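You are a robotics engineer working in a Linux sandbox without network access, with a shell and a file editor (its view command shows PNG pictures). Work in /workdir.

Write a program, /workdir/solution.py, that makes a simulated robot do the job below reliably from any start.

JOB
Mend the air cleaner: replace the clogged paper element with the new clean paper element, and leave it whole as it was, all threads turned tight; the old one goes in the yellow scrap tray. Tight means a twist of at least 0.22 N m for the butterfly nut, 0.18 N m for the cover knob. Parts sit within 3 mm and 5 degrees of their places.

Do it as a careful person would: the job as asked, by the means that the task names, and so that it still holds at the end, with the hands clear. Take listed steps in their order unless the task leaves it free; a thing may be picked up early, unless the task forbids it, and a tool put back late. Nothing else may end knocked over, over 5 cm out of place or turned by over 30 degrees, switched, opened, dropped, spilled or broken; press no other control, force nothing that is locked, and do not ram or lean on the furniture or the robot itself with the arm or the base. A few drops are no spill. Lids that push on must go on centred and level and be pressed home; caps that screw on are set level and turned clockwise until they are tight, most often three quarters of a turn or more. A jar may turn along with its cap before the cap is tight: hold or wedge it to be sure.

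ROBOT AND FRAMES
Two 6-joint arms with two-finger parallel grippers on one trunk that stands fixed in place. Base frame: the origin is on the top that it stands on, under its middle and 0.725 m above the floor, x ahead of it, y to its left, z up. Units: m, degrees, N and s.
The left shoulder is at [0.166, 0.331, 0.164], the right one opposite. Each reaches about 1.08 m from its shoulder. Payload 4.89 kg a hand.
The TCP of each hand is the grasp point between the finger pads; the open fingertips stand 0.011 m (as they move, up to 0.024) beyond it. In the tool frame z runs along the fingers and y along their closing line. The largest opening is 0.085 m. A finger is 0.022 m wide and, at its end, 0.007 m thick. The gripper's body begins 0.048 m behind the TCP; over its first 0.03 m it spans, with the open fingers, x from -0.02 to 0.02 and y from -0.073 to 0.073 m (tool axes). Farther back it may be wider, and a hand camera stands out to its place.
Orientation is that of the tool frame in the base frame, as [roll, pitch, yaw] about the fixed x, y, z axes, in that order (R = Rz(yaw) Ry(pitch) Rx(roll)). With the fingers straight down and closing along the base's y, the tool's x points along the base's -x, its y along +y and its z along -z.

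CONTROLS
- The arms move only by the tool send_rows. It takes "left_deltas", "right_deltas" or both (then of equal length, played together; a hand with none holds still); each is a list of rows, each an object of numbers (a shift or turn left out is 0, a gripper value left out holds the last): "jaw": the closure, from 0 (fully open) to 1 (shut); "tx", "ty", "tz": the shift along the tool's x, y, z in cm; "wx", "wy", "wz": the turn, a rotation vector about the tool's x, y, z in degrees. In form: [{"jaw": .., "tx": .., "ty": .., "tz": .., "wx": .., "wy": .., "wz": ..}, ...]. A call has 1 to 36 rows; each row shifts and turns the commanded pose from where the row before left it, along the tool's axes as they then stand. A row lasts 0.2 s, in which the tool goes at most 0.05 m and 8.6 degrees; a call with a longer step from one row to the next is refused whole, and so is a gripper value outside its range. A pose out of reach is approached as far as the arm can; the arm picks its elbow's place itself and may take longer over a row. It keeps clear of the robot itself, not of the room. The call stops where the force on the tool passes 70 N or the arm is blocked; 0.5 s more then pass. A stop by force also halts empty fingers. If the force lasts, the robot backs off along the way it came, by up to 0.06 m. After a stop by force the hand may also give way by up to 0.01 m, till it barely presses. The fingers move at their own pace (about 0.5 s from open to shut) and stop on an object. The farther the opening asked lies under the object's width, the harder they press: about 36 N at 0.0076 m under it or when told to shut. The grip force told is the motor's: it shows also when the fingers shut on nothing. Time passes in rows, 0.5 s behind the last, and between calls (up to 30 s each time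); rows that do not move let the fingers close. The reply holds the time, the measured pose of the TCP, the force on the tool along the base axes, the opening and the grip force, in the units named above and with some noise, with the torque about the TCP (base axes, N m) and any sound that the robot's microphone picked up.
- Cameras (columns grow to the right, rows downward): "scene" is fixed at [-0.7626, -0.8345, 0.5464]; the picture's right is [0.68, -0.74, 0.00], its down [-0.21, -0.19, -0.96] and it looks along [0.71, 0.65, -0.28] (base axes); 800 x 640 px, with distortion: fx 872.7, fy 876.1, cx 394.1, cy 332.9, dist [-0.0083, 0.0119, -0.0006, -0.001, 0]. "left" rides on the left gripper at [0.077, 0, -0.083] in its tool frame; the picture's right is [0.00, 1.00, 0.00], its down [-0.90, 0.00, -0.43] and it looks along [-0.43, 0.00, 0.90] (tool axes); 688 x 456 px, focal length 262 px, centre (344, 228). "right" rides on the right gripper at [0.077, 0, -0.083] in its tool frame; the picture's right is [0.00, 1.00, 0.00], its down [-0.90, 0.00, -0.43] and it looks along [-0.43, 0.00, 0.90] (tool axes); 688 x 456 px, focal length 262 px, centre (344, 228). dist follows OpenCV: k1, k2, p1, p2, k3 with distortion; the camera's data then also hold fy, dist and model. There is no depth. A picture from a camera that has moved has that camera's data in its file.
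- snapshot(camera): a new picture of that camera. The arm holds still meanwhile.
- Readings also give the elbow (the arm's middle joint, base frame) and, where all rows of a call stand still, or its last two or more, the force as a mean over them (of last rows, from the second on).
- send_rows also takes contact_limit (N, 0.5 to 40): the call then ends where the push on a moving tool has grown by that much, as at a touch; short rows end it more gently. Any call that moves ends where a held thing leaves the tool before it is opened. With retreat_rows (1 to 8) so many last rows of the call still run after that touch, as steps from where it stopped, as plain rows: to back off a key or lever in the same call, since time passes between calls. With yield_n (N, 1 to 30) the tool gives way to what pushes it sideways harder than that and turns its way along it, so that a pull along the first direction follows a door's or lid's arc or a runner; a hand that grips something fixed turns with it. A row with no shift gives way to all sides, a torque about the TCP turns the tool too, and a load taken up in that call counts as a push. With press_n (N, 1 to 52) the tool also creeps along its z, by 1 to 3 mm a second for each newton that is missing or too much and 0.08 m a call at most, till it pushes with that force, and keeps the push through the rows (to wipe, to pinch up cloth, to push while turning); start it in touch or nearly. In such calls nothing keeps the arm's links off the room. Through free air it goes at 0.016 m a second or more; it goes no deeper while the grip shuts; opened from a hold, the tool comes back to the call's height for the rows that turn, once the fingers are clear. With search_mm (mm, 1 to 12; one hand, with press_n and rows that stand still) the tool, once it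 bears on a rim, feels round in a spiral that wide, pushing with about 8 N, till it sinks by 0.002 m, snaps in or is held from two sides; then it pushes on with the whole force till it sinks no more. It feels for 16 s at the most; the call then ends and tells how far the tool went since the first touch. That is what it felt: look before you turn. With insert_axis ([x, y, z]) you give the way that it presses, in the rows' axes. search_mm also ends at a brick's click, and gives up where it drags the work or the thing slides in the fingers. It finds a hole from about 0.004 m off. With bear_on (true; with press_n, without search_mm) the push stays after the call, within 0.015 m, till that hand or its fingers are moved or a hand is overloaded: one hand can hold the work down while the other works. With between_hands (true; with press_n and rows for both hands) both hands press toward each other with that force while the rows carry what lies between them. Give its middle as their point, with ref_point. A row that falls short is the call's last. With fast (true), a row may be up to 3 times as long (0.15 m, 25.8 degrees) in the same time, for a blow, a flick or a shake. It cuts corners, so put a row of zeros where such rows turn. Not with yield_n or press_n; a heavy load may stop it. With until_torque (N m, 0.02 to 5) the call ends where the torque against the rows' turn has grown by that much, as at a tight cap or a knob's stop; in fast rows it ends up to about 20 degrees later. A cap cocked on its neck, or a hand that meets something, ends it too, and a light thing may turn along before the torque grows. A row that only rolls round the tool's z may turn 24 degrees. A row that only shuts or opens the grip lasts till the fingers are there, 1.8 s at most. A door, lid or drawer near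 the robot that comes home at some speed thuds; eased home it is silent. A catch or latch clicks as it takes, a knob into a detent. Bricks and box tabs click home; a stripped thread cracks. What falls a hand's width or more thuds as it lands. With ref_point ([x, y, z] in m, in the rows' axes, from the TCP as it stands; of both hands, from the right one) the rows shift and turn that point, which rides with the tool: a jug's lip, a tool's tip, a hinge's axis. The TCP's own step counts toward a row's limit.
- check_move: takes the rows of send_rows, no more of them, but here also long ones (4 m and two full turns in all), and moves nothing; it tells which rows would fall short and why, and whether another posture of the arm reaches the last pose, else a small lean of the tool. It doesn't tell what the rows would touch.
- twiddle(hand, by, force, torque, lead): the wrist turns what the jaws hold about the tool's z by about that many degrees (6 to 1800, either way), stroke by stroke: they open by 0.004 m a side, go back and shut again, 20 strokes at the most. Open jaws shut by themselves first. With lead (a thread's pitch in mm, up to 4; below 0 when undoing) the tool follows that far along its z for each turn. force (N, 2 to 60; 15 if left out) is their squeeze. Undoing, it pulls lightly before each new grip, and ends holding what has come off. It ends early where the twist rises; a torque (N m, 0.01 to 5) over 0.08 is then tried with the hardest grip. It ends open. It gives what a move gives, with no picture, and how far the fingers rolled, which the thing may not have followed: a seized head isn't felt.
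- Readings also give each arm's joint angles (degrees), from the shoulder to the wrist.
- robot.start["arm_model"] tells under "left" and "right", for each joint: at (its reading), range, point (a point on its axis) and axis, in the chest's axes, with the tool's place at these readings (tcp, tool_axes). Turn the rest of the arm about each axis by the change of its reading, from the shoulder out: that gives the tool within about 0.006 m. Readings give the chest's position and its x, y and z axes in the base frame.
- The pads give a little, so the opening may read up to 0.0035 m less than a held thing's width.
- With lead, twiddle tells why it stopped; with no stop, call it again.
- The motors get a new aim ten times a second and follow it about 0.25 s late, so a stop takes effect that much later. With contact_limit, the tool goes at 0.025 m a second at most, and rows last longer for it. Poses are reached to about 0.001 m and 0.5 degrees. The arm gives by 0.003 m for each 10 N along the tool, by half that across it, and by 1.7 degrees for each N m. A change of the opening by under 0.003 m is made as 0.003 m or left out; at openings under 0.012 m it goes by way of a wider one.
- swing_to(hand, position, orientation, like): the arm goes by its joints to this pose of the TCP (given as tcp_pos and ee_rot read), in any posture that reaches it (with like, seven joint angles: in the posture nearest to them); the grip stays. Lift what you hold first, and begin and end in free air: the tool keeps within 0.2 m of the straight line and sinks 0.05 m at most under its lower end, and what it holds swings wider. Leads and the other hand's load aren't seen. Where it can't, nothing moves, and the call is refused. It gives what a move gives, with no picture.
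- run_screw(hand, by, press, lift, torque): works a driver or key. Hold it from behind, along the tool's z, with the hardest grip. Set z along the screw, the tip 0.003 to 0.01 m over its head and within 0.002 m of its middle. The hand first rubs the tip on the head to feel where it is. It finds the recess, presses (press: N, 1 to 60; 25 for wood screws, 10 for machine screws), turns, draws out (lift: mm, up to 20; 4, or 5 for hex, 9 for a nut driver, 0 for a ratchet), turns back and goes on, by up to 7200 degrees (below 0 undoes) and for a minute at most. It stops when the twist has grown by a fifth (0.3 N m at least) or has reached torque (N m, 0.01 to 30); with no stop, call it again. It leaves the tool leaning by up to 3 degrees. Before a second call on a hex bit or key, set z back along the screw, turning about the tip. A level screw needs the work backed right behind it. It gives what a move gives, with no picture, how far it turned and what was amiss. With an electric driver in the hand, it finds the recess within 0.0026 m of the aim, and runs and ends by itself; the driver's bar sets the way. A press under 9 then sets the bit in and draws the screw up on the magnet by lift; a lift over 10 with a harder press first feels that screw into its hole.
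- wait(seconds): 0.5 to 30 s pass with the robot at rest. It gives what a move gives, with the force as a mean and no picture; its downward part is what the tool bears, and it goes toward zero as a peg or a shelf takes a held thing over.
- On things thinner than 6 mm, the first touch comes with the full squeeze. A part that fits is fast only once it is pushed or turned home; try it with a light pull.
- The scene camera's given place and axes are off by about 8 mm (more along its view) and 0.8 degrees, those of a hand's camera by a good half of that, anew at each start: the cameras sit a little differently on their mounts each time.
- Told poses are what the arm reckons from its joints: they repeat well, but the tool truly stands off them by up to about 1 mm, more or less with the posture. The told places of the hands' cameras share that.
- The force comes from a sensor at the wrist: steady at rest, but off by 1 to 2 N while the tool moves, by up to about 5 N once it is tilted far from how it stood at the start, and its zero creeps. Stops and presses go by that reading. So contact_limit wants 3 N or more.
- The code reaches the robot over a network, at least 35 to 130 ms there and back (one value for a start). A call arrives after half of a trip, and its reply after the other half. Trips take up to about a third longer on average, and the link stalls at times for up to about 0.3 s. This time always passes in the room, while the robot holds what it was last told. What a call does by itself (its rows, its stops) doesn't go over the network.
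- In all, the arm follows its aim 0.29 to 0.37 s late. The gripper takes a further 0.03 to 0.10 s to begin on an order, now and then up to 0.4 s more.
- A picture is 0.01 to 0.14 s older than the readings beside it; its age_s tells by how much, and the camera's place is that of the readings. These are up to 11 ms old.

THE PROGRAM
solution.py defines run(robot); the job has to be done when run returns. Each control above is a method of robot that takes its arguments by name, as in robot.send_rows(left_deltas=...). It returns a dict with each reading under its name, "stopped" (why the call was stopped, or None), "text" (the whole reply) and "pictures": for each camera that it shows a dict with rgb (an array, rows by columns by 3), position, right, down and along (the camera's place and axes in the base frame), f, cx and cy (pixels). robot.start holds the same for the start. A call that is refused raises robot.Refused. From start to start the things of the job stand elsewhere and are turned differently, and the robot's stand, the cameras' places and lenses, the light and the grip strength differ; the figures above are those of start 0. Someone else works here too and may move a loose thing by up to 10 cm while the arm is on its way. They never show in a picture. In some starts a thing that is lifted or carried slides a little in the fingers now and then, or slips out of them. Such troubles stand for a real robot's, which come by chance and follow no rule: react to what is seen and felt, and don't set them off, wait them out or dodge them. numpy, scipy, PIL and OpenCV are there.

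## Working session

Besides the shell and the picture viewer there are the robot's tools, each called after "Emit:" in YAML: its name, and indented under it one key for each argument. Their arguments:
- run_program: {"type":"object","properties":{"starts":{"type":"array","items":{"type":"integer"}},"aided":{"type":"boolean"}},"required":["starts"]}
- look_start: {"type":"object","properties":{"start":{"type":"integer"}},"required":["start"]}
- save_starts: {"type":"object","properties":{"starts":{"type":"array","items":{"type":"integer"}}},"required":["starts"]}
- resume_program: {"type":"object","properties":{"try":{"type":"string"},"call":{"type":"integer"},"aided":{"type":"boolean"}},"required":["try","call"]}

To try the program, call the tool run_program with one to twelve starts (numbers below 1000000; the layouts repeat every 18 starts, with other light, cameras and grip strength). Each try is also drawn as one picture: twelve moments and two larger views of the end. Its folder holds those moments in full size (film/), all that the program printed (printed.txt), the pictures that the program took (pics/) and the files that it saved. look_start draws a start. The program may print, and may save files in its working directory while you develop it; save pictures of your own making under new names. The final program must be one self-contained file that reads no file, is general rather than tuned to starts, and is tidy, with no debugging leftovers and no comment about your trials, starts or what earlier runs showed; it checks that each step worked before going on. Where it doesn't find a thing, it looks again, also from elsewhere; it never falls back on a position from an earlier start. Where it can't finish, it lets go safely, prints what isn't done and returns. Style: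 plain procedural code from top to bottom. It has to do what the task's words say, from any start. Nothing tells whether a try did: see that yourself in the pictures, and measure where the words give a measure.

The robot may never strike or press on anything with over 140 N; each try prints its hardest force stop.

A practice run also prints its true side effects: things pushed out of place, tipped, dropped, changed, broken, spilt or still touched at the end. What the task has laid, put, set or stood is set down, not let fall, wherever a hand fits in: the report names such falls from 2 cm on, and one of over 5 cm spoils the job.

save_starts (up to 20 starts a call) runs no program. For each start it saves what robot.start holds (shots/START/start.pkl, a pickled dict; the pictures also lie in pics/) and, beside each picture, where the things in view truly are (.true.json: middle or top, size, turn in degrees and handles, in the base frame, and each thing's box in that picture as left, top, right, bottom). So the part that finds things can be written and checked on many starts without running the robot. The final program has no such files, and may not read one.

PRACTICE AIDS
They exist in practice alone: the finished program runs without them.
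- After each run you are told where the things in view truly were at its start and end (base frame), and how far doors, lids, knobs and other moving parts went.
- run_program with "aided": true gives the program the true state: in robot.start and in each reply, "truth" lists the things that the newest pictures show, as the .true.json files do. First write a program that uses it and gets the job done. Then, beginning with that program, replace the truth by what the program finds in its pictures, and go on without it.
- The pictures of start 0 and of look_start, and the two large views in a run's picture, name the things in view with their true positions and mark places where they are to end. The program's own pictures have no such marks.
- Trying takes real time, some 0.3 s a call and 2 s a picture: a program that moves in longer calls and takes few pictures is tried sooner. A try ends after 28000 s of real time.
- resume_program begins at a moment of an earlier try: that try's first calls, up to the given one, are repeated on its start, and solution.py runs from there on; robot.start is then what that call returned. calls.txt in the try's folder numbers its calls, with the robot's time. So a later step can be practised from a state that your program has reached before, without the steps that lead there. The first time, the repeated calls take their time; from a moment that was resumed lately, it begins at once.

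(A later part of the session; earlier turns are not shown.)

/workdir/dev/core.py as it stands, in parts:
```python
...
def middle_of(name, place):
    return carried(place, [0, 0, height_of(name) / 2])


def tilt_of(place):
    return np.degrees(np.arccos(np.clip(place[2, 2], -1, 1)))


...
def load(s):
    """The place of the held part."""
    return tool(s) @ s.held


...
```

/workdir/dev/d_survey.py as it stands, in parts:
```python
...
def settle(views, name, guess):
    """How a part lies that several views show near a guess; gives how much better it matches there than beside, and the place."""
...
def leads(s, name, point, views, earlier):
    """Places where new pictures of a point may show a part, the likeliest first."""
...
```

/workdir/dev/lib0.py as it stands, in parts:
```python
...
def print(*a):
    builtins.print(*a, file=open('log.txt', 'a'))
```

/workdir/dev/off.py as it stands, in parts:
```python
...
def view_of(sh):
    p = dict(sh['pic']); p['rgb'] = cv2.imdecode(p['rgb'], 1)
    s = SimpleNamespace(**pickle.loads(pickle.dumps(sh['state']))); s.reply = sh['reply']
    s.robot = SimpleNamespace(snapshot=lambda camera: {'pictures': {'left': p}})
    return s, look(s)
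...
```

```bash
cd /workdir/dev; cat e_handling.py
```

```text
# ---------------------------------------------------------------- parts on the bench

def wide_for(s, name):
    """The opening that passes a part."""
    return float(np.clip((opening(s) if s.holding else PARTS[name].width) + 0.025, 0.052, WIDE_OPEN))


def on_stud(s, place, within=0.004):
    return np.linalg.norm(place[:2, 3] - s.stud[:2]) < within if s.stud is not None else False


def load(s):
    """The place of the held part."""
    return tool(s) @ s.held


def grip_pose(name, foot, heading):
    return np.r_[foot + PARTS[name].grip * UP, heading, PARTS[name].lean]


def upright_lean(held):
    """The hand's lean at which a part that is held like this stands upright; 0 if no lean can right it."""
    return nearest(bearing([-held[2, 2], held[0, 2]]), np.mean(LEANS)) if abs(held[1, 2]) < 0.5 else 0


def standing_pose(s, foot, heading):
    """The hand's pose that holds its load on a point, as upright as it can."""
    pose = np.r_[0, 0, 0, heading, np.clip(upright_lean(s.held), *LEANS)]
    place = hand_frame(pose) @ s.held
    pose[:3] = (foot if tilt_of(place) < 3 else resting(s.holding, place[:3, :3], foot)[:3, 3]) - place[:3, 3]
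    return pose


def by_room(s, name, poses, least=-0.005):
    """Those poses that leave room to come down to them and open the fingers, the roomiest first."""
    boxes = obstacles(s, name)
    rooms = [clearance(s, [raised(pose, by) for by in (0, 0.04, 0.12)], wide_for(s, name), boxes) for pose in poses]
    merits = [min(room, 0.025) - 7e-5 * abs(pose[3] - easy_heading(s, pose[:3])) for room, pose in zip(rooms, poses)]
    return [poses[i] for i in np.argsort(merits)[::-1] if rooms[i] > least]


def free_spots(s, name):
    """Points of the bench that have room for a part, the best first: clear of other things, near, and easy to reach."""
    spots = np.mgrid[0.02:BENCH[1, 0] - 0.11:0.02, BENCH[0, 1] + 0.1:0.19:0.02, 0:1].reshape(3, -1).T
    boxes = obstacles(s, name)
    space = np.minimum(gaps(spots, boxes).min(axis=1), gaps(spots + 0.1 * UP, boxes).min(axis=1) - 0.02) - radius_of(name)
    stretch = np.maximum(np.linalg.norm(spots - s.shoulder, axis=1) - 0.72, 0)
    merit = (np.minimum(space, 0.022 + 0.4 * height_of(name)) - 0.03 * np.linalg.norm(spots - s.stud, axis=1)
             - 0.02 * (spots[:, 0] < 0.09) - 0.3 * stretch)
    return [spots[i] for i in np.argsort(-merit) if space[i] > 0.01 and not in_tray(s, spots[i])]


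def check_hold(s):
    """Make sure that the load is still in the fingers, and note it if it has slid; gives the picture."""
    name, view, grip = s.holding, look(s), s.reply["left_finger_force"]
    squashing = view.hand @ np.diag([1, np.clip(opening(s) / PARTS[name].width, 0.7, 1), 1, 1])
    before, axes = squashing @ s.held, turned("Z", s.pose[3])
    score = match([view], name, fit([view], name, before, (0.5 * MM,) * 3, (0, 1, 3), axes, (3, 2, 1.5)))
    slid = [fit([view], name, frame(-by * MM * UP) @ before, (0.3 * MM, 0.3 * MM, 3 * MM), (0, 3, 3), axes) for by in range(-3, 19, 3)]
    better, place = best_of((match([view], name, place), place) for place in slid)
    view.score = max(score, better)
    if opening(s) < 0.0095 or (grip < 3 and max(score, better) < (0.55 if grip < 0.3 else 0.35)):
        s.places[name], s.holding = load(s), None
        raise Trouble(f"the {name} is no longer in the fingers")
    if better > score + 0.08 and np.linalg.norm(place[:3, 3] - before[:3, 3]) > 4 * MM:
        s.held = np.linalg.inv(squashing) @ place
    return view


def close_on(s, name, bite=WIDE_OPEN):
    s.touching = True
    jaws(s, PARTS[name].width - bite)
    if not np.isclose(opening(s), PARTS[name].width, rtol=0.05, atol=0.005):
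        raise Trouble(f"the fingers did not close on the {name}")
    s.holding, s.held = name, np.linalg.inv(tool(s)) @ s.places[name]


def release(s):
    s.places[s.holding] = load(s)
    jaws(s, wide_for(s, s.holding))
    s.holding, s.touching = None, False


def approach(s, poses):
    """Go above the first of these poses that there is a way to; those like one that has failed come last."""
    poses = sorted(poses, key=lambda pose: sum((np.abs(pose - other) < [0.02, 0.02, 0.02, 25, 15]).all() for other in s.tried))
    s.tried += poses[:1]
    travel(s, *[raised(pose, HOVER) for pose in poses])
    s.tried.append(raised(s.pose, -HOVER))


def reach_for(s, name):
    """After a last look, bring the open fingers down round a part."""
    noted = s.places[name]
    find(s, look(s), name)
    change = s.places[name] @ np.linalg.inv(noted)
    pose = np.r_[carried(change, s.pose[:3] - HOVER * UP), s.pose[3] + bearing(change[:3, 0]), s.pose[4]]
    if not (move(s, raised(pose, HOVER)) and move(s, pose, contact_limit=6)) and s.pose[2] > pose[2] + 4 * MM:
        raise Trouble(f"the fingers met something on their way to the {name}")


def all_headings(s, point):
    return easy_heading(s, point) + np.arange(-135, 136, 15)


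def grip_headings(s, name):
    """The headings at which the fingers close squarely on a part as it lies."""
    place = s.places[name]
    easy = easy_heading(s, place[:3, 3])
    if ASKEW < tilt_of(place) < 180 - ASKEW:
        return nearest(bearing(place[:3, 2]) + np.array([0, 180]), easy)
    if name == "nut":
        return nearest(bearing(place[:3, 0]) + np.add.outer([0, 180], [-WING_LAG, WING_LAG]).ravel(), easy)
    return all_headings(s, place[:3, 3])


def plain_grips(s, name):
    """The poses for the grip in which a part is fitted; none if it has fallen over or stands in a tight place."""
    place = s.places[name]
    return by_room(s, name, [grip_pose(name, place[:3, 3], heading) for heading in grip_headings(s, name) if tilt_of(place) < ASKEW])


def pick_up(s, name):
    s.places[name][:3, :3] = turned("Z", bearing(s.places[name][:3, 0]))
    jaws(s, wide_for(s, name))
    approach(s, plain_grips(s, name))
    reach_for(s, name)
    close_on(s, name, PARTS[name].bite)


def lift(s):
    """Lift the load clear of the bench or of the stud."""
    name = s.holding
    height = LIFT + (STUD_TOP if on_stud(s, load(s), radius_of(name)) else 0)
    for _ in range(4):
        missing = resting(name, load(s)[:3, :3], height * UP)[2, 3] - load(s)[2, 3]
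        if missing < 0.005:
            s.touching, s.tried = False, []
            return
        move(s, raised(s.pose, missing), contact_limit=40 if name == "seal" else 20)
        if stopped_by(s, "force"):
            break
        check_hold(s)
    raise Trouble(f"the {name} could not be lifted")


def hover(s, spots, least):
    """Bring the load over the first of these points where the hand has so much room; gives that point."""
    for foot in spots:
        poses = [standing_pose(s, foot, easy_heading(s, foot) + angle) for angle in range(-120, 121, 40)]
        if poses := by_room(s, s.holding, poses, least):
            way = next(filter(None, (way_to(s, raised(pose, LIFT)) for pose in poses[:4])), None)
            if way is None:
                continue
            follow(s, way)
            if moved := note_moves(s, check_hold(s), s.holding):
                raise Trouble(f"the {moved[0]} has been moved")
            return foot
    raise Trouble(f"there is no room to put the {s.holding} down")


def set_down(s, foot):
    """Lower the load until it stands at a point, and let go; gives a picture of it there."""
    name, pose = s.holding, standing_pose(s, foot, s.pose[3])
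    move(s, raised(pose, LIFT))
    s.touching = True
    move(s, raised(pose, -MM), contact_limit=5)
    if load(s)[2, 3] > resting(name, load(s)[:3, :3], foot)[2, 3] + 0.016:
        if stopped_by(s, "force") and name != "old element":
            s.fixtures.setdefault("unknown", []).extend(drum(frame(foot), 0.03, load(s)[2, 3]))
        move(s, raised(pose, HOVER), step=0.015)
        raise Trouble(f"the {name} did not get down to the bench")
    release(s)
    s.places[name] = frame(foot, turned("Z", bearing(s.places[name][:3, 0])))
    move(s, raised(s.pose, HOVER), step=0.015)
    view = look(s)
    find(s, view, name)
    return view


def park(s):
    set_down(s, hover(s, free_spots(s, s.holding), 0.012))


def scrap(s):
    hover(s, [s.tray[:3, 3]], -0.005)
    if not (tray_in_place(s, look(s)) and tray_in_place(s, set_down(s, s.tray[:3, 3]))):
        raise Trouble("the scrap tray is not where it was")


def pinch(name, place, heading, lean):
    """The pose that has a part between the pads, with the fingertips no lower than they may be, and the opening for it."""
    part, across = PARTS[name], turned("Z", heading)[:, 1]
    sides = carried(place, outline(name)[0]) @ across
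    if name != "nut" and (tilt_of(place) < ASKEW or height_of(name) > 0.04 and abs(across @ place[:3, 2]) < 0.1):
        sides = middle_of(name, place) @ across + np.array([-0.5, 0.5]) * part.width
    tip = fingertip(min(np.ptp(sides), WIDE_OPEN))
    if tilt_of(place) < ASKEW:
        floor = place[2, 3] + part.grip - tip
        point = np.r_[place[:2, 3], floor + 0.006]
    else:
        floor = place[2, 3] - resting(name, place[:3, :3], np.zeros(3))[2, 3] + 1.5 * MM
        point = carried(place, [0, 0, part.pinch if tilt_of(place) < 150 else min(part.pinch, 0.012)])
    point += across * ((sides.min() + sides.max()) / 2 - point @ across)
    pose = np.r_[0, 0, 0, heading, lean]
    pose[:3] = point - carried(hand_frame(pose), [0, 0, tip - 0.012])
    corners = carried(hand_frame(pose), [[-0.011, 0, tip], [0.011, 0, tip]])
    return raised(pose, max(floor - corners[:, 2].min(), 0)), np.ptp(sides)


def rescue(s, name):
    """Pinch a part however there is room, and put it on a free spot, as upright as the hand can lean it."""
    place, boxes, options = s.places[name], obstacles(s, name), []
    for heading in {*grip_headings(s, name), *all_headings(s, place[:3, 3])}:
        for lean in range(LEANS[0], LEANS[1] + 1, 10):
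            pose, width = pinch(name, place, heading, lean)
            held = np.linalg.inv(hand_frame(pose)) @ place
            if width + PLAY > WIDE_OPEN or (name == "cover" and held[2, 2] > 0.1):
                continue
            tilt_left = tilt_of(hand_frame([0, 0, 0, 0, np.clip(upright_lean(held), LEANS[0] + 10, LEANS[1] - 10)]) @ held)
            room = clearance(s, [pose, raised(pose, HOVER / 2), raised(pose, HOVER)], width + PLAY, boxes) / MM
            if room > -20:
                options.append((min(30 * room, room, 15) - max(tilt_left, 10) - 100 * abs(held[1, 2]) - 0.1 * abs(lean), pose))
    jaws(s, PARTS[name].width)
    approach(s, [pose for _, pose in sorted(options, key=lambda option: -option[0])])
    width = pinch(name, place, *s.pose[3:])[1]
    jaws(s, width + PLAY)
    reach_for(s, name)
    s.touching = True
    jaws(s, width - PARTS[name].bite)
    s.holding, s.held = name, np.linalg.inv(tool(s)) @ s.places[name]
    lift(s)
    park(s)
    search(s, name)
```

```bash
cd /workdir/dev; cat f_job.py z_run.py; cat build.sh harness.py inj.py
```

```text
# ---------------------------------------------------------------- parts on the stud

def sits_at(s, name):
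    """Look at the stud from above and note where a part sits on it; gives its height over its seat."""
    travel(s, np.r_[s.stud + max(0.195, s.places[name][2, 3] + height_of(name) + 0.035) * UP, easy_heading(s, s.stud), 0])
    view = look(s)
    note_moves(s, view, name)
    score, place = spot_on_stud(s, view, name)
    if score < 0.75 * convincing(name):
        raise Trouble(f"the {name} does not show on the stud")
    s.places[name] = place
    return place[2, 3] - PARTS[name].seat


def stroke_end(s, side):
    """The hand's heading at the anticlockwise (1) or clockwise (-1) end of a half turn."""
    return easy_heading(s, s.stud) - 10 + 90 * side


def unscrew(s, name):
    """Undo the knob or the nut by half turns, till a light pull lifts it."""
    turns = 0
    while turns < 12:
        slack = upward_force(s)
        close_on(s, name)
        turns += (stroke_end(s, 1) - s.pose[3]) / 360
        if not spin(s, stroke_end(s, 1) - s.pose[3]):
            release(s)
            break
        low = raised(s.pose, PITCH / 2)
        move(s, raised(low, 3.5 * MM))
        if slack - upward_force(s) < 3:
            s.turns.setdefault(name, turns)
            return
        move(s, low)
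        release(s)
        spin(s, -180)
    raise Trouble(f"the {name} does not come undone")


def take_from_stud(s, name):
    """Grip a part where it sits on the stud, and undo it if it has a thread."""
    part = PARTS[name]
    jaws(s, wide_for(s, name))
    over = sits_at(s, name)
    heading = {"knob": stroke_end(s, -1),
               "nut": nearest(bearing(s.places[name][:3, 0]) + WING_LAG, stroke_end(s, 0), 180)}.get(name, easy_heading(s, s.stud))
    s.places[name][:3, 3] = s.stud + (part.seat + (over if over > 3 * MM else 0)) * UP
    pose = grip_pose(name, s.places[name][:3, 3], heading)
    travel(s, raised(pose, max(STUD_TOP + 0.02 - pose[2], 0.035)))
    if not move(s, pose, contact_limit=6):
        raise Trouble(f"the fingers met something on their way to the {name}")
    if name in TIGHT:
        unscrew(s, name)
    else:
        close_on(s, name, WIDE_OPEN if name == "seal" else part.bite)


def wiggle_down(s, by):
    """Go down a little while circling and twisting to and fro."""
    circle = [[np.cos(i * np.pi / 4) * 1.5 * MM, np.sin(i * np.pi / 4) * 1.5 * MM, -by * i / 8, 7 * (-1) ** i, 0] for i in range(8)]
    return move(s, *(s.pose + circle), raised(s.pose, -by))


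def push_seal_down(s):
    """The seal drags on the stud and catches on its step, so it is wiggled down the last stretch."""
    move(s, raised(s.pose, -0.014), contact_limit=8)
    jaws(s, 0)
    move(s, raised(s.pose, STUD_STEP + 2 * MM - load(s)[2, 3]), contact_limit=30)
    for _ in range(20):
        if load(s)[2, 3] < PARTS["seal"].seat + 3 * MM:
            move(s, raised(s.pose, -5 * MM), contact_limit=9)
            return
        if not wiggle_down(s, 2.5 * MM) or s.reply["left_ft_force"][2] > 25:
            break
    raise Trouble("the seal does not go down the stud")


def lower_onto_stud(s):
    """Bring the load down the stud to its seat or, if it has a thread, to the start of that."""
    name = s.holding
    heading = stroke_end(s, 1) if name in TIGHT else easy_heading(s, s.stud)
    goal = PARTS[name].seat + s.turns.get(name, 0) * PITCH
    travel(s, standing_pose(s, s.stud + (STUD_TOP + LIFT) * UP, heading))
    check_hold(s)
    move(s, standing_pose(s, s.stud + (STUD_TOP + 0.008) * UP, heading))
    s.touching = True
    if name == "seal":
        return push_seal_down(s)
    for _ in range(12):
        to_go = load(s)[2, 3] - goal
        if to_go < 2 * MM:
            return
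        rubs = name == "foam" and to_go < 0.035
        if stopped_by(s, "force on the tool") and not rubs:
            send(s, [{}] * 3, s.pose, press_n=8, search_mm=3, insert_axis=(-s.aim[2, :3]).tolist())
        else:
            move(s, raised(s.pose, -to_go - 3 * MM), contact_limit=16 if rubs else 7)
    raise Trouble(f"the {name} does not go down the stud")


def screw_down(s):
    """Run the knob or nut down by half turns till it bears; then pull it up twice, to double the twist asked."""
    name, to_go, stops, twist = s.holding, s.turns[s.holding], 0, 0.14
    move(s, raised(s.pose, -2 * MM))
    for _ in range(30):
        before, pace = s.pose[3], 3 if stops else 5 if to_go < 1.7 else 12
        stroke_done = spin(s, stroke_end(s, -1) - before, pace, until_torque=twist)
        stops += stopped_by(s, "torque")
        to_go -= (before - s.pose[3]) / 360
        release(s)
        if stops and to_go > 1.5:
            raise Trouble(f"the {name} binds before it is down")
        if stops == 3:
            return
        if stroke_done:
            wings = nearest(bearing(s.places[name][:3, 0]) - WING_LAG, stroke_end(s, 0.4), 180)
            spin(s, (wings if name == "nut" else stroke_end(s, 1)) - s.pose[3])
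        move(s, grip_pose(name, s.stud + (PARTS[name].seat + max(to_go, 0) * PITCH) * UP, s.pose[3]))
        unloaded = s.reply["left_ft_torque"][2]
        close_on(s, name)
        if stops:
            twist = max(2 * TIGHT[name] - (s.reply["left_ft_torque"][2] - unloaded), 0.1)
    release(s)
    raise Trouble(f"the {name} does not get tight")


# ---------------------------------------------------------------- the job

def get_hold(s, name):
    """Have a part in the fingers and lift it clear, wherever it is now."""
    for _ in range(7):
        if s.holding:
            return lift(s)
        if on_stud(s, s.places[name]) and tilt_of(s.places[name]) < ASKEW:
            take_from_stud(s, name)
        elif plain_grips(s, name):
            pick_up(s, name)
        else:
            rescue(s, name)
    raise Trouble(f"the {name} could not be stood up")


def take_off(s, name):
    get_hold(s, name)
    park(s)


def throw_out(s, name):
    """Put a part in the scrap tray, unless it is seen to be there."""
    middle = middle_of(name, s.places[name])
    if not s.holding and in_tray(s, middle, 0.025):
        find(s, look_at(s, middle, 0.22, 0, 20), name)
    else:
        get_hold(s, name)
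        scrap(s)


def put_on(s, name):
    if s.holding or on_stud(s, s.places[name]):
        take_off(s, name)
    get_hold(s, name)
    lower_onto_stud(s)
    (screw_down if name in TIGHT else release)(s)
    rise(s, max(STUD_TOP + 0.02, s.pose[2] + 0.035))
    if abs(sits_at(s, name)) > 4 * MM:
        raise Trouble(f"the {name} is not on its seat")


def recover(s, name):
    """After a mishap, see whether the part is still held, and else where it is."""
    if s.holding:
        with suppress(Trouble):
            check_hold(s)
    if not s.holding:
        if s.touching:
            jaws(s, wide_for(s, name))
        s.touching = False
        search(s, name)
    if name == "old element":
        search_tray(s)


def attempt(s, step, name):
    losses = 0
    for number in range(TRIES):
        try:
            if number:
                recover(s, name)
            return step(s, name)
        except (Trouble, s.robot.Refused) as trouble:
            print(f"Trouble: {trouble}")
            losses += isinstance(trouble, Lost)
            if losses == 2:
                break
    raise Trouble(f"gave up on the {name}")


def begin(robot):
    s = SimpleNamespace(robot=robot, reply=robot.start, mount=np.eye(4), white=None, places={}, holding=None, held=None,
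                        touching=False, tray=None, stud=None, turns={}, tried=[])
    s.shoulder = np.add(robot.start["arm_model"]["left"]["point"][0], robot.start["chest position"])
    s.fixtures = {
        "mast": drum(np.eye(4), 0.056, 0.09) + [box([-0.015, 0, 0.1], [0.095, 0.028, 0.015]), rod([-0.02, 0, 0.11], [-0.15, 0, 0.7], 0.02)],
        "beyond the bench": [box([BENCH[1, 0] + 0.5, 0, 0.5], [0.5, 2, 1])],
        "left base": [rod(s.shoulder * [1, 1, 0], s.shoulder + 0.02 * UP, 0.07)]}
    adopt_measured_pose(s)
    return s


def get_ready(s):
    stow_right_arm(s)
    try:
        calibrate(s, survey(s))
    except Trouble as trouble:
        print(f"Trouble: {trouble}")
        s.places.clear()
        calibrate(s, survey(s))


def withdraw(s):
    """Put down what is still held, if need be on whatever is under it, and take the hand clear."""
    with suppress(Trouble, s.robot.Refused):
        if s.holding:
            get_hold(s, s.holding)
            park(s)
    with suppress(Trouble, s.robot.Refused):
        if s.holding:
            move(s, raised(s.pose, -s.pose[2]), contact_limit=5)
            release(s)
    with suppress(Trouble, s.robot.Refused):
        if s.touching:
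            jaws(s, opening(s) + 0.025)
        rise(s, 0.28)


def run(robot):
    s = begin(robot)
    steps = [(take_off, name) for name in ("knob", "cover", "nut", "seal", "lid", "foam")]
    steps += [(throw_out, "old element")]
    steps += [(put_on, name) for name in ("new element", "foam", "lid", "seal", "nut", "cover", "knob")]
    steps += [(throw_out, "old element")]
    try:
        get_ready(s)
        while steps:
            attempt(s, *steps[0])
            steps.pop(0)
        print("The air cleaner is mended.")
    except (Trouble, robot.Refused) as trouble:
        print(f"Stopped: {trouble}.")
        print("Not done:", ", ".join(f"{step.__name__.replace('_', ' ')} the {name}" for step, name in steps))
    withdraw(s)
#!/bin/bash
# build.sh [extra files...]: dev build with harness; build.sh final: the plain program
cd /workdir/dev
cat [a-z]_*.py > core.py
if [ "$1" = final ]; then cp core.py ../solution.py; else cat core.py harness.py "$@" > ../solution.py; fi
python3 -c "import ast;ast.parse(open('/workdir/solution.py').read())"


# ======== development harness
import pickle as _pk, builtins as _b, time as _time, traceback as _tb
np.set_printoptions(precision=4, suppress=True, linewidth=200)
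_H = SimpleNamespace(n=0, shots=[], truth={}, reply=None, s=None, depth=0, states={}, part=None)
def log(*a):
    with open('log.txt', 'a') as f: _b.print(*a, file=f)
class _Proxy:
    def __init__(self, robot):
        self._r = robot; self.start = robot.start; self.Refused = robot.Refused; _H.reply = robot.start; self._t(robot.start)
    def _t(self, r):
        t = r.get('truth') or []
        t = t['things'] if isinstance(t, dict) else t
        for x in t:
            o = _H.truth.get(x['name']); key = 'centre' if 'centre' in x else 'top'
            if o and key in x and np.linalg.norm(np.subtract(o[key], x[key])) > 0.0025 and x['name'] != _NAMES.get(_H.part):
                log(f"[{_H.n}] MOVED {x['name']} {o[key]} yaw {o['yaw']} (call {o['n']}) -> {x[key]} yaw {x['yaw']} tilt {x.get('tilt')}")
            _H.truth[x['name']] = dict(x, n=_H.n)
        return t
    def __getattr__(self, name):
        def f(**k):
            drop = name == 'send_rows' and 'inject' in globals() and inject(k)
            r = getattr(self._r, name)(**k); _H.n += 1
            if drop:
                r = self._r.send_rows(left_deltas=[{'jaw': _H.jaw}, {}]); _H.n += 1
                r['stopped'] = 'stopped in row 1 (left hand): the held thing left the tool'; log(f'[{_H.n}] !! INJECTED slip of {_H.s.holding} at {r["left_tcp_pos"]}')
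            elif 'jaw' in k.get('left_deltas', [{}])[0]: _H.jaw = k['left_deltas'][0]['jaw']
            t = self._t(r)
            if name == 'snapshot':
                p = dict(r['pictures'][k['camera']]); p['rgb'] = cv2.imencode('.png', p['rgb'])[1]
                s = _H.s
                _H.shots.append(dict(pic=p, n=_H.n, truth=t, reply={a: b for a, b in _H.reply.items() if a not in ('pictures', 'truth')},
                                     state=_state(s)))
            elif 'left_tcp_pos' in r:
                _H.reply = r
                o = {a: b for a, b in k.items() if 'deltas' not in a}; rows = k.get('left_deltas', [])
                what = 'jaw %.4f' % ((1 - rows[0]['jaw']) * .085) if rows and 'jaw' in rows[0] else 'spin' if rows and list(rows[0]) == ['wz'] else name[:4]
                log(f"    .{_H.n} t={r['time_s']} {what} {o or ''} p={r['left_tcp_pos']} y={r['left_ee_rot'][2]} F={r['left_ft_force']} Tz={r['left_ft_torque'][2]} o={r['left_opening']} g={r['left_finger_force']}",
                    ('STOP ' + r['stopped'].split('hand): ')[-1][:60]) if r['stopped'] else '', [l[:200] for l in r['text'].split('\n') if not l.startswith(('left_', 'right_', 'chest', 'time_s', 'left joints', 'right joints', 'stopped', 'stops so', 'head pan'))] or '')
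            return r
        return f
def _state(s):
    return s and _pk.loads(_pk.dumps({a: b for a, b in vars(s).items() if a not in ('robot', 'reply', 'views')}))
_NAMES = {'knob': 'cover knob', 'cover': 'cleaner cover', 'nut': 'butterfly nut', 'seal': 'rubber seal', 'lid': 'element lid', 'foam': 'foam sleeve', 'old element': 'clogged paper element', 'new element': 'clean paper element'}
def _cmp(name, place):
    x = _H.truth.get(_NAMES[name])
    if place is None: return 'none'
    c = carried(place, [0, 0, (0.017 if name == 'nut' else height_of(name)) / 2])
    mine = f"c={c} tilt={np.degrees(np.arccos(np.clip(place[2,2],-1,1))):.1f} yaw={bearing(place[:3,0]):.0f}"
    return mine + (f" err={np.round((c - x['centre']) * 1000, 1)} true tilt={x['tilt']} yaw={x['yaw']} age={_H.n - x['n']}" if x else '')
def _wrap(fname):
    g = globals()
    if fname not in g: return
    f = g[fname]
    def w(*a, **k):
        s = a[0] if a and isinstance(a[0], SimpleNamespace) and hasattr(a[0], 'robot') else None
        if s: _H.s = s
        name = next((x for x in a if isinstance(x, str) and x in PARTS), None)
        if s and fname in _TOP: _H.part = name; _H.states[(_H.n, fname, name)] = _state(s); log(f'[{_H.n}] >> {fname} {name or ""}')
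        t0 = _time.process_time()
        try: r = f(*a, **k)
        except Exception as e:
            if not getattr(e, 'told', 0): log(f'[{_H.n}] !! {fname} {name}: {e!r}')
            e.told = 1
            raise
        s = _H.s; name = name or (s and s.holding)
        txt = ''; r0 = r
        if fname == 'check_hold': r = r.score
        if name and s:
            txt = _cmp(name, tool(s) @ s.held if s.holding == name else s.places.get(name))
            if s.holding == name: txt += f' held={np.round(s.held[:3,3]*1000,1)}'
        if fname == 'calibrate':
            txt = f"mount={np.round(s.mount[:3,3]*1000,1)} {np.round(Rotation.from_matrix(s.mount[:3,:3]).as_rotvec(degrees=True),2)} stud={s.stud} white={s.white}\n   el {_cmp('new element', s.places['new element'])}\n   tray {s.tray[:2,3]} {bearing(s.tray[:3,0]):.0f} true {[_H.truth.get('air scrap', {}).get(q) for q in ('top', 'yaw')]} plate {s.fixtures['base plate'][0][:5]}"
            L = s.fixtures.get('leaflet')
            txt += f"\n   leaflet {L and (L[1][:2], L[1][4].round(3), bearing(L[1][[7,10]]).round(1) - 90)} true {[_H.truth.get('air cleaner leaflet', {}).get(q) for q in ('centre', 'yaw')]}"
        log(f"[{_H.n}] {fname} {name or ''} -> {round(float(r), 4) if isinstance(r, (float, bool, np.bool_)) else ''} {txt} cpu={_time.process_time() - t0:.1f}")
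        return r0
    g[fname] = w; w.__name__ = fname
_TOP = ('take_off', 'put_on', 'throw_out')
for _f in _TOP + ('survey', 'calibrate', 'find', 'check_hold', 'unscrew', 'screw_down', 'sits_at', 'rescue', 'search', 'lower_onto_stud'): _wrap(_f)
_run = run
def run(robot):
    try: (globals().get('experiment') or _run)(_Proxy(robot))
    except Exception: log(_tb.format_exc()); _b.print(_tb.format_exc().strip().split("\n")[-1][:100])
    finally:
        _pk.dump(_H.shots, open('shots.pkl', 'wb')); _pk.dump(_H.states, open('states.pkl', 'wb'))
_H.rng = None; _H.dropped = set()
def inject(k):
    """Let the load slip once in each step, at a random row of a carry."""
    s = _H.s; rows = k.get('left_deltas')
    if not (s and s.holding and rows and 'tx' in rows[0]): return False
    if _H.rng is None: _H.rng = np.random.default_rng(int(abs(s.mount[0, 3]) * 1e9))
    path = sum(np.linalg.norm([r.get(q, 0) for q in ('tx', 'ty', 'tz')]) for r in rows)
    key = (s.holding, on_stud(s, s.places['new element']))
    if path < 8 or 'contact_limit' in k or key in _H.dropped: return False
    _H.dropped.add(key)
    if s.holding == 'cover' and not key[1] and _H.rng.random() < 0.6: return False
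    i = _H.rng.integers(1, len(rows) - 1); rows = [dict(r) for r in (rows + [{}])[:i + 2]]
    rows[i]['jaw'] = float(max(0, 1 - (opening(s) + 0.008) / .085)); k['left_deltas'] = rows
    return True
```

```bash
cd /workdir/dev; sed -n 262,300p c_vision.py; cat t9.py; cat t10.py; cat t7.py; cat ed.py; cat ev.sh; cat rep.py
```

```text
def scan(s, views, name, point):
    """Try a small part in every way it can lie, all over the bench round a point; gives places, the likeliest first."""
    grid, masks = point * [1, 1, 0] + np.mgrid[-220:220, -220:220, :1][..., 0].transpose(1, 2, 0) * MM, []
    for view in views:
        mask = bench_mask(s, view)
        if PARTS[name].colour in COLOURS:
            mask &= cv2.dilate(colour_mask(view, PARTS[name].colour), np.ones((7, 7)))
        masks.append(sample(mask, project(view, grid)) * in_sight(view, grid.reshape(-1, 3)).reshape(grid.shape[:2]))

    @cache
    def layer(height, angle):
        edges = grid + height * UP, turned("Z", angle)[:, 0]
        support = sum(cv2.dilate(edge_support(view, *project_edges(view, *edges)), None) * mask for view, mask in zip(views, masks))
        return np.float32((support - 0.5 * cv2.blur(support, (11, 11))) / np.maximum(sum(masks), 2))

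    places, maps = ways_to_lie(name, np.zeros(3)), []
    for place in places:
        points, directions = carried(place, outline(name)[0]), outline(name)[1] @ place[:3, :3].T
        top = ~behind(0.3 * UP, points, name, place) & (np.abs(directions[:, 2]) < 0.8)
        cells = np.c_[points / [MM, MM, 3 * MM] + [25, 25, 0], bearing(directions.T) / 22.5][top].round().astype(int)
        maps.append(sum(layer(z * 3 * MM, angle % 8 * 22.5)[x:x - 50, y:y - 50] for x, y, z, angle in cells) / (len(cells) + 20))
    best, way = np.max(maps, axis=0), np.argmax(maps, axis=0)
    peaks = np.argwhere((best == cv2.dilate(best, np.ones((25, 25)))) & (best > 0.2))
    return [frame(grid[x + 25, y + 25]) @ places[way[x, y]] for x, y in sorted(peaks, key=lambda cell: -best[tuple(cell)])]


def spot_on_stud(s, view, name):
    """The best match for a part at any height on the stud, and its place; near ties go to its seat."""
    guesses = [guess for z in np.arange(PARTS[name].seat, STUD_TOP + 2 * MM, 2 * MM) for guess in ways_round(name, s.stud + z * UP)]
    guesses.sort(key=lambda guess: -match([view], name, guess))
    places = [fit([view], name, guess, (0.5 * MM, 0.5 * MM, 2 * MM), (0, 0, 5), reaches=(2, 1.5)) for guess in guesses[:30]]
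    place = max(places, key=lambda place: match([view], name, place) - 0.004 * min(abs(place[2, 3] - PARTS[name].seat) / MM, 8))
    return match([view], name, place), place


def rectangle(points):
    """Middle, long and short side, and axes of the least rectangle round level points."""
    middle, sides, angle = cv2.minAreaRect((points[:, :2] / MM).astype(np.float32))
    return np.array(middle) * MM, np.sort(sides)[::-1] * MM, turned("Z", angle + (0 if sides[0] > sides[1] else 90))
from off import *
from multiprocessing import Pool
eps = [e for e in pickle.load(open('/tmp/eps.pkl', 'rb')) if e[2] in ('nut', 'knob', 'seal') and e[3][2] < .03]
def go(i):
    run, n, name, P, tilt, sh = eps[i]; V = [view_of(x) for x in sh[:3]]; s = V[0][0]; V = [v for _, v in V]; t = time.process_time()
    F = [(a, p) for a, p in scan(s, V, name, s.places[name][:3, 3]) if gaps(middle_of(name, p)[None], obstacles(s, name, 'unknown', 'leaflet')).min() > 0.002]
    hit = [k for k, (a, p) in enumerate(F) if np.linalg.norm(middle_of(name, p) - P) < .012]; k = hit[0] if hit else -1
    a, p = next(f for j, f in enumerate(F) if j not in hit)
    return f"{run[:3]}_{run[9:]} {n} {name} t{tilt}: rank {k} {F[k][0]:.2f} t{tilt_of(F[k][1]):.0f} | other {a:.2f} {np.round(p[:2,3]*100)} {time.process_time() - t:.0f}s"
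if __name__ == '__main__':
    cv2.setNumThreads(1)
    for o in Pool(2).map(go, range(len(eps))): print(o)
from off import *
from multiprocessing import Pool
import itertools
eps = [e for e in pickle.load(open('/tmp/eps.pkl', 'rb')) if e[2] in ('nut', 'knob', 'seal')]; jobs = []
for run, n, name, P, tilt, sh in eps:
    for key, g in itertools.groupby(sh, key=lambda x: tuple(x['state']['places'][name].ravel())):
        g = list(g)[:3]
        if key != tuple(sh[0]['state']['places'][name].ravel()) and len(g) > 1: jobs.append((run, name, P, tilt, g))
def go(i):
    run, name, P, tilt, g = jobs[i]; V = [view_of(x)[1] for x in g]
    sc, pl = settle(V, name, g[0]['state']['places'][name])
    cl = np.mean([match(V, name, frame(turned('Z', a)[:, 0] * r * MM) @ pl) for a, r in zip(range(0, 360, 30), [4, 8] * 6)])
    return name, bool(np.linalg.norm(middle_of(name, pl) - P) < .01), match(V, name, pl), cl, tilt, tilt_of(pl), len(V), pl[2, 3]
if __name__ == '__main__':
    cv2.setNumThreads(1); R = Pool(2).map(go, range(len(jobs)))
    for name in ('nut', 'knob', 'seal'):
        for ok in (True, False): print(name, ok, ' '.join(f"{r[2]*100:.0f}-{r[3]*100:.0f}" + (f"(t{r[4]}/{r[5]:.0f})" if ok else '^' * int(r[7] > .03)) for r in sorted(R, key=lambda r: r[3] - r[2]) if r[:2] == (name, ok)))
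"""t7.py TRY CALL name: why rescue has no grips, from the state saved at that call."""
from off import *
S = pickle.load(open(f'/workdir/runs/{sys.argv[1]}/states.pkl', 'rb')); name = sys.argv[3]
k = max((k for k in S if k[0] <= int(sys.argv[2])), key=lambda k: k[0]); s = SimpleNamespace(**S[k]); place = s.places[name]
print(k, {n: p[:2, 3].round(3).tolist() for n, p in s.places.items() if not on_stud(s, p)}, 'axis', bearing(place[:3, 2]).round(), 'leaflet', s.fixtures['leaflet'][1][:2], 'tray', s.tray[:2, 3])
allnames = list(s.fixtures) + list(s.places)
for h in grip_headings(s, name)[::1 + len(grip_headings(s, name)) // 9]:
    out = f'{h:.0f}:'
    for lean in range(-35, 66, 20):
        pose, w = pinch(name, place, h, lean); hand = hand_balls(s, w + PLAY); a = arm_balls(s, pose)
        if a is None: out += f' {lean}:reach'; continue
        balls = np.vstack([np.c_[carried(hand_frame(pose), hand[:, :3]), hand[:, 3]], a])
        r = min((round((g := gaps(balls[:, :3], obstacles(s, *[m for m in allnames if m != n])).min(axis=1) - balls[:, 3]).min() * 1000), n, int(g.argmin())) for n in allnames if n != name)
        out += f' {lean}:{r[0]},{r[1][:5]},b{r[2]}'
    print(out)
def sub(f, a, b):
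    t = open('/workdir/dev/' + f).read()
    assert t.count(a) == 1, (f, t.count(a), a[:60])
    open('/workdir/dev/' + f, 'w').write(t.replace(a, b))
def fn(f, name, b):
    """Replace a whole top-level function."""
    import re
    t = open('/workdir/dev/' + f).read()
    m = re.search(r'^def ' + name + r'\(.*?(?=\n\n\n|\n*\Z)', t, re.S | re.M)
    assert m, (f, name)
    new = t[:m.start()] + b.strip('\n') + t[m.end():] if b else t[:m.start()] + t[m.end():].lstrip('\n')
    open('/workdir/dev/' + f, 'w').write(new)
#!/bin/bash
# ev.sh NNN [lines]: recovery events of a run
cd /workdir/dev; date
for f in ../runs/$1_*/log.txt; do echo $f; grep -E '!!|\] search|\] rescue|MOVED|Error' $f | grep -v 'no longer in' | ./sh2.sh 125 | sed -E "s/Trouble\('(.*)'\)/\1/; s/ age=0//; s/ yaw=[-0-9.]+//g; s/INJECTED/INJ/" | head -${2:-12}; done
"""rep.py NNN: what is unusual in the logs of a run."""
import sys, glob, re
for f in sorted(glob.glob(f'/workdir/runs/{sys.argv[1]}_*/log.txt'), key=lambda f: int(re.search(r'start(\d+)', f)[1])):
    out = []; last = ''
    for l in open(f):
        l = re.sub(r' +', ' ', re.sub(r' cpu=.*', '', l.strip()))
        if '>>' in l: last = l
        if '!!' in l or 'MOVED' in l or 'Error' in l: out.append(l[:150])
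        elif l.startswith('.'):
            m = re.search(r"""\[['"].*""", l)
            if m and 'since the first touch' not in m[0]: out.append(l.split()[0] + ' ' + m[0][:130])
        elif m := re.search(r'err=\[([^]]*)\] true tilt=(\d+).*age=0', l):
            e = [abs(float(x)) for x in m[1].split()]
            if ('check_hold' in l or 'find' in l or 'search' in l or 'sits_at' in l) and (max(e[:2]) > 2.2 or e[2] > 2.8 or int(m[2]) > 3): out.append(re.sub(r'c=\[[^]]*\] | yaw=-?\d+| age=0', '', l)[:150])
    print(f.split('/')[3], 'last:', last)
    for o in out[:int(sys.argv[2]) if len(sys.argv) > 2 else 8]: print('   ', o)
```

```bash
cd /workdir/dev; cat off.py; cat eps.py; ls ../runs | tail -12
```

```text
"""Offline helpers: rebuild views from a try's shots.pkl."""
import sys, pickle, glob, time; sys.path.insert(0, '/workdir/dev')
from core import *
import core
np.set_printoptions(precision=4, suppress=True, linewidth=200)
NAMES = {'knob': 'cover knob', 'cover': 'cleaner cover', 'nut': 'butterfly nut', 'seal': 'rubber seal', 'lid': 'element lid', 'foam': 'foam sleeve', 'old element': 'clogged paper element', 'new element': 'clean paper element'}
def shots(run):
    return pickle.load(open(f'/workdir/runs/{run}/shots.pkl', 'rb'))
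def view_of(sh):
    p = dict(sh['pic']); p['rgb'] = cv2.imdecode(p['rgb'], 1)
    s = SimpleNamespace(**pickle.loads(pickle.dumps(sh['state']))); s.reply = sh['reply']
    s.robot = SimpleNamespace(snapshot=lambda camera: {'pictures': {'left': p}})
    return s, look(s)
def true_of(sh, name):
    return next((x for x in sh['truth'] if x['name'] == NAMES[name]), None)
def draw(view, items, crop=None, zoom=3):
    im = cv2.resize(np.uint8(np.clip(view.rgb, 0, 1) ** 0.7 * 255), None, fx=zoom, fy=zoom, interpolation=cv2.INTER_CUBIC)
    for (name, place), col in zip(items, [(255, 255, 0), (0, 255, 255), (255, 0, 255)] * 9):
        for p in visible_edges(view, name, place)[1]: cv2.circle(im, tuple(int(round(v)) for v in (p + .5) * zoom - .5), 1, col, -1)
    if crop is not None:
        c = (project(view, items[0][1][:3, 3]) * zoom).astype(int); im = cv2.getRectSubPix(im, (crop, crop), tuple(map(float, c)))
    return im
def sheet(ims, cols):
    ims = ims + [ims[0] * 0] * (-len(ims) % cols)
    cv2.imwrite('/tmp/m.png', np.vstack([np.hstack(ims[i:i + cols]) for i in range(0, len(ims), cols)])[..., ::-1])
"""Collect search episodes with truth into /tmp/eps.pkl: (run, first call, name, true centre, true tilt, shots)."""
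from off import *
import re
eps = []
for f in sorted(glob.glob('/workdir/runs/0[2-9]*/log.txt')):
    run = f.split('/')[3]; begin_at = None; S = None; seen = []
    for l in open(f):
        m = re.match(r'\[(\d+)\] (!! )?(\w+) (.*)', l)
        if not m: continue
        if m[3] == 'search':
            name = next(n for n in NAMES if m[4].startswith(n)); S = S or shots(run)
            sh = [x for x in S if begin_at < x['n'] <= int(m[1])]; t = next(filter(None, (true_of(x, name) for x in sh)), None)
            if t and len(sh) > 2 and not any(np.linalg.norm(np.subtract(t['centre'], o)) < .004 for o in seen):
                seen.append(t['centre']); eps.append((run, begin_at, name, np.array(t['centre']), t['tilt'], sh))
        begin_at = int(m[1])
pickle.dump(eps, open('/tmp/eps.pkl', 'wb'))
import collections; print(collections.Counter((e[2], e[4]) for e in eps))
024_start25
024_start27
024_start33
024_start34
024_start35
025_start27
026_start15
027_start15
028_start13
028_start16
028_start2
028_start9
```

View /workdir/start0/pics/000_scene.png

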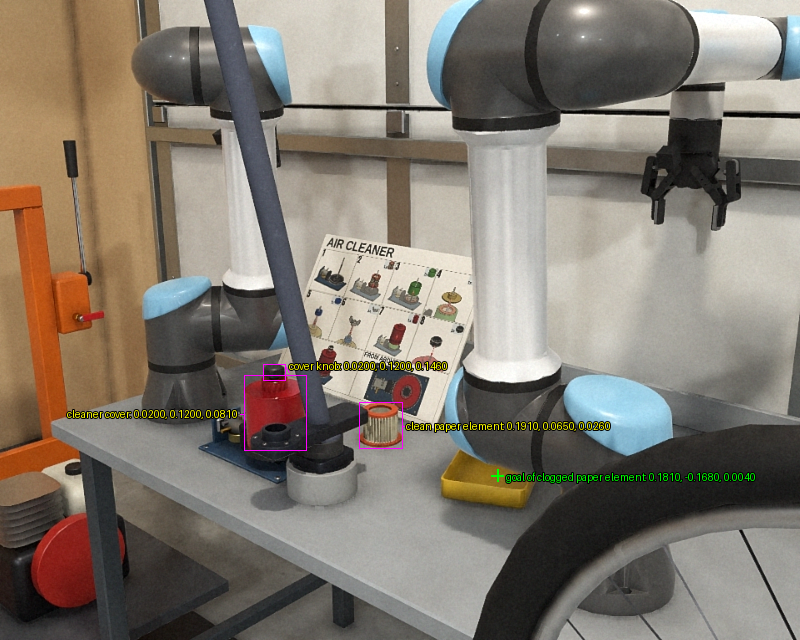

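```bash
cd /workdir/dev; cat > t11.py <<'EOF'
"""Offline: leads + settle of the present code on recorded search episodes."""
from off import *
from multiprocessing import Pool
eps = pickle.load(open('/tmp/eps.pkl', 'rb'))
if len(sys.argv) > 1: eps = [e for e in eps if e[2] in sys.argv[1:]]
def go(i):
    run, n, name, P, tilt, sh = eps[i]; V = [view_of(x) for x in sh[:3]]; s = V[0][0]; V = [v for _, v in V]; t = time.process_time()
    L = leads(s, name, s.places[name][:3, 3] * [1, 1, 0], V, [])
    hit = [k for k, p in enumerate(L) if np.linalg.norm(middle_of(name, p) - P) < .015]
    out = f"{run[:3]}_{run[9:]} {n} {name} t{tilt} z{P[2]:.3f}: rank {hit[:1]} of {len(L)} {time.process_time() - t:.0f}s"
    if hit:
        near = [view_of(x)[1] for x in sh[3:] if np.linalg.norm(middle_of(name, x['state']['places'][name]) - P) < .02][:3] or V
        sc, pl = settle(near, name, L[hit[0]])
        out += f" settle{len(near)} {sc:.2f} t{tilt_of(pl):.0f} err {np.linalg.norm(middle_of(name, pl) - P) * 1000:.1f}"
    return out
if __name__ == '__main__':
    cv2.setNumThreads(1)
    for o in Pool(2).map(go, range(len(eps))): print(o)
EOF
./build.sh; ls /tmp/eps.pkl || python3 eps.py; timeout 550 python3 t11.py cover lid foam "old element" "new element" seal
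```

```text
/tmp/eps.pkl
020_4 397 lid t0 z0.007: rank [0] of 6 1s settle3 0.56 t1 err 1.2
021_10 322 foam t0 z0.023: rank [0] of 12 2s settle3 0.31 t0 err 1.6
021_11 357 foam t0 z0.023: rank [0] of 6 2s settle3 0.34 t0 err 1.6
021_11 408 old element t0 z0.030: rank [0] of 7 2s settle3 0.55 t0 err 1.0
021_11 502 lid t0 z0.007: rank [0] of 12 1s settle3 0.56 t0 err 2.0
021_11 534 lid t0 z0.007: rank [0] of 7 1s settle3 0.57 t0 err 1.7
021_3 286 seal t0 z0.005: rank [0] of 10 6s settle3 0.57 t2 err 0.3
022_11 572 lid t0 z0.007: rank [0] of 7 1s settle3 0.56 t1 err 1.5
022_11 640 old element t0 z0.026: rank [0] of 6 2s settle3 0.58 t0 err 1.8
022_11 736 lid t0 z0.007: rank [0] of 5 1s settle3 0.54 t0 err 1.7
022_15 304 lid t0 z0.007: rank [0] of 8 1s settle3 0.58 t1 err 1.3
022_15 336 lid t0 z0.007: rank [0] of 7 1s settle3 0.59 t0 err 1.4
022_15 461 lid t0 z0.007: rank [0] of 9 1s settle3 0.54 t1 err 1.1
022_15 493 lid t0 z0.007: rank [0] of 9 1s settle3 0.55 t1 err 1.1
022_15 544 seal t90 z0.011: rank [0] of 18 6s settle3 0.43 t90 err 1.9
022_15 707 seal t0 z0.005: rank [0] of 9 5s settle3 0.59 t2 err 1.3
022_15 747 seal t16 z0.111: rank [0] of 7 6s settle3 0.40 t7 err 0.7
022_3 146 cover t0 z0.081: rank [0] of 3 1s settle3 0.53 t0 err 0.6
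022_3 393 seal t90 z0.011: rank [] of 4 7s
022_5 336 cover t0 z0.055: rank [0] of 4 2s settle3 0.51 t0 err 1.5
022_5 535 seal t0 z0.005: rank [0] of 15 7s settle3 0.55 t2 err 1.0
022_5 608 old element t0 z0.052: rank [0] of 12 2s settle3 0.51 t0 err 1.5
022_5 678 foam t0 z0.023: rank [0] of 3 2s settle3 0.45 t1 err 1.2
022_8 150 cover t90 z0.045: rank [0] of 10 1s settle3 0.42 t90 err 0.7
028_13 182 cover t90 z0.045: rank [0] of 12 1s settle3 0.47 t89 err 1.2
028_2 182 cover t86 z0.049: rank [0] of 8 2s settle3 0.27 t87 err 4.2
028_2 257 cover t0 z0.055: rank [0] of 8 1s settle3 0.56 t0 err 1.2
```

```bash
cd /workdir/dev; ./build.sh inj.py
```

```text
(no output)
```

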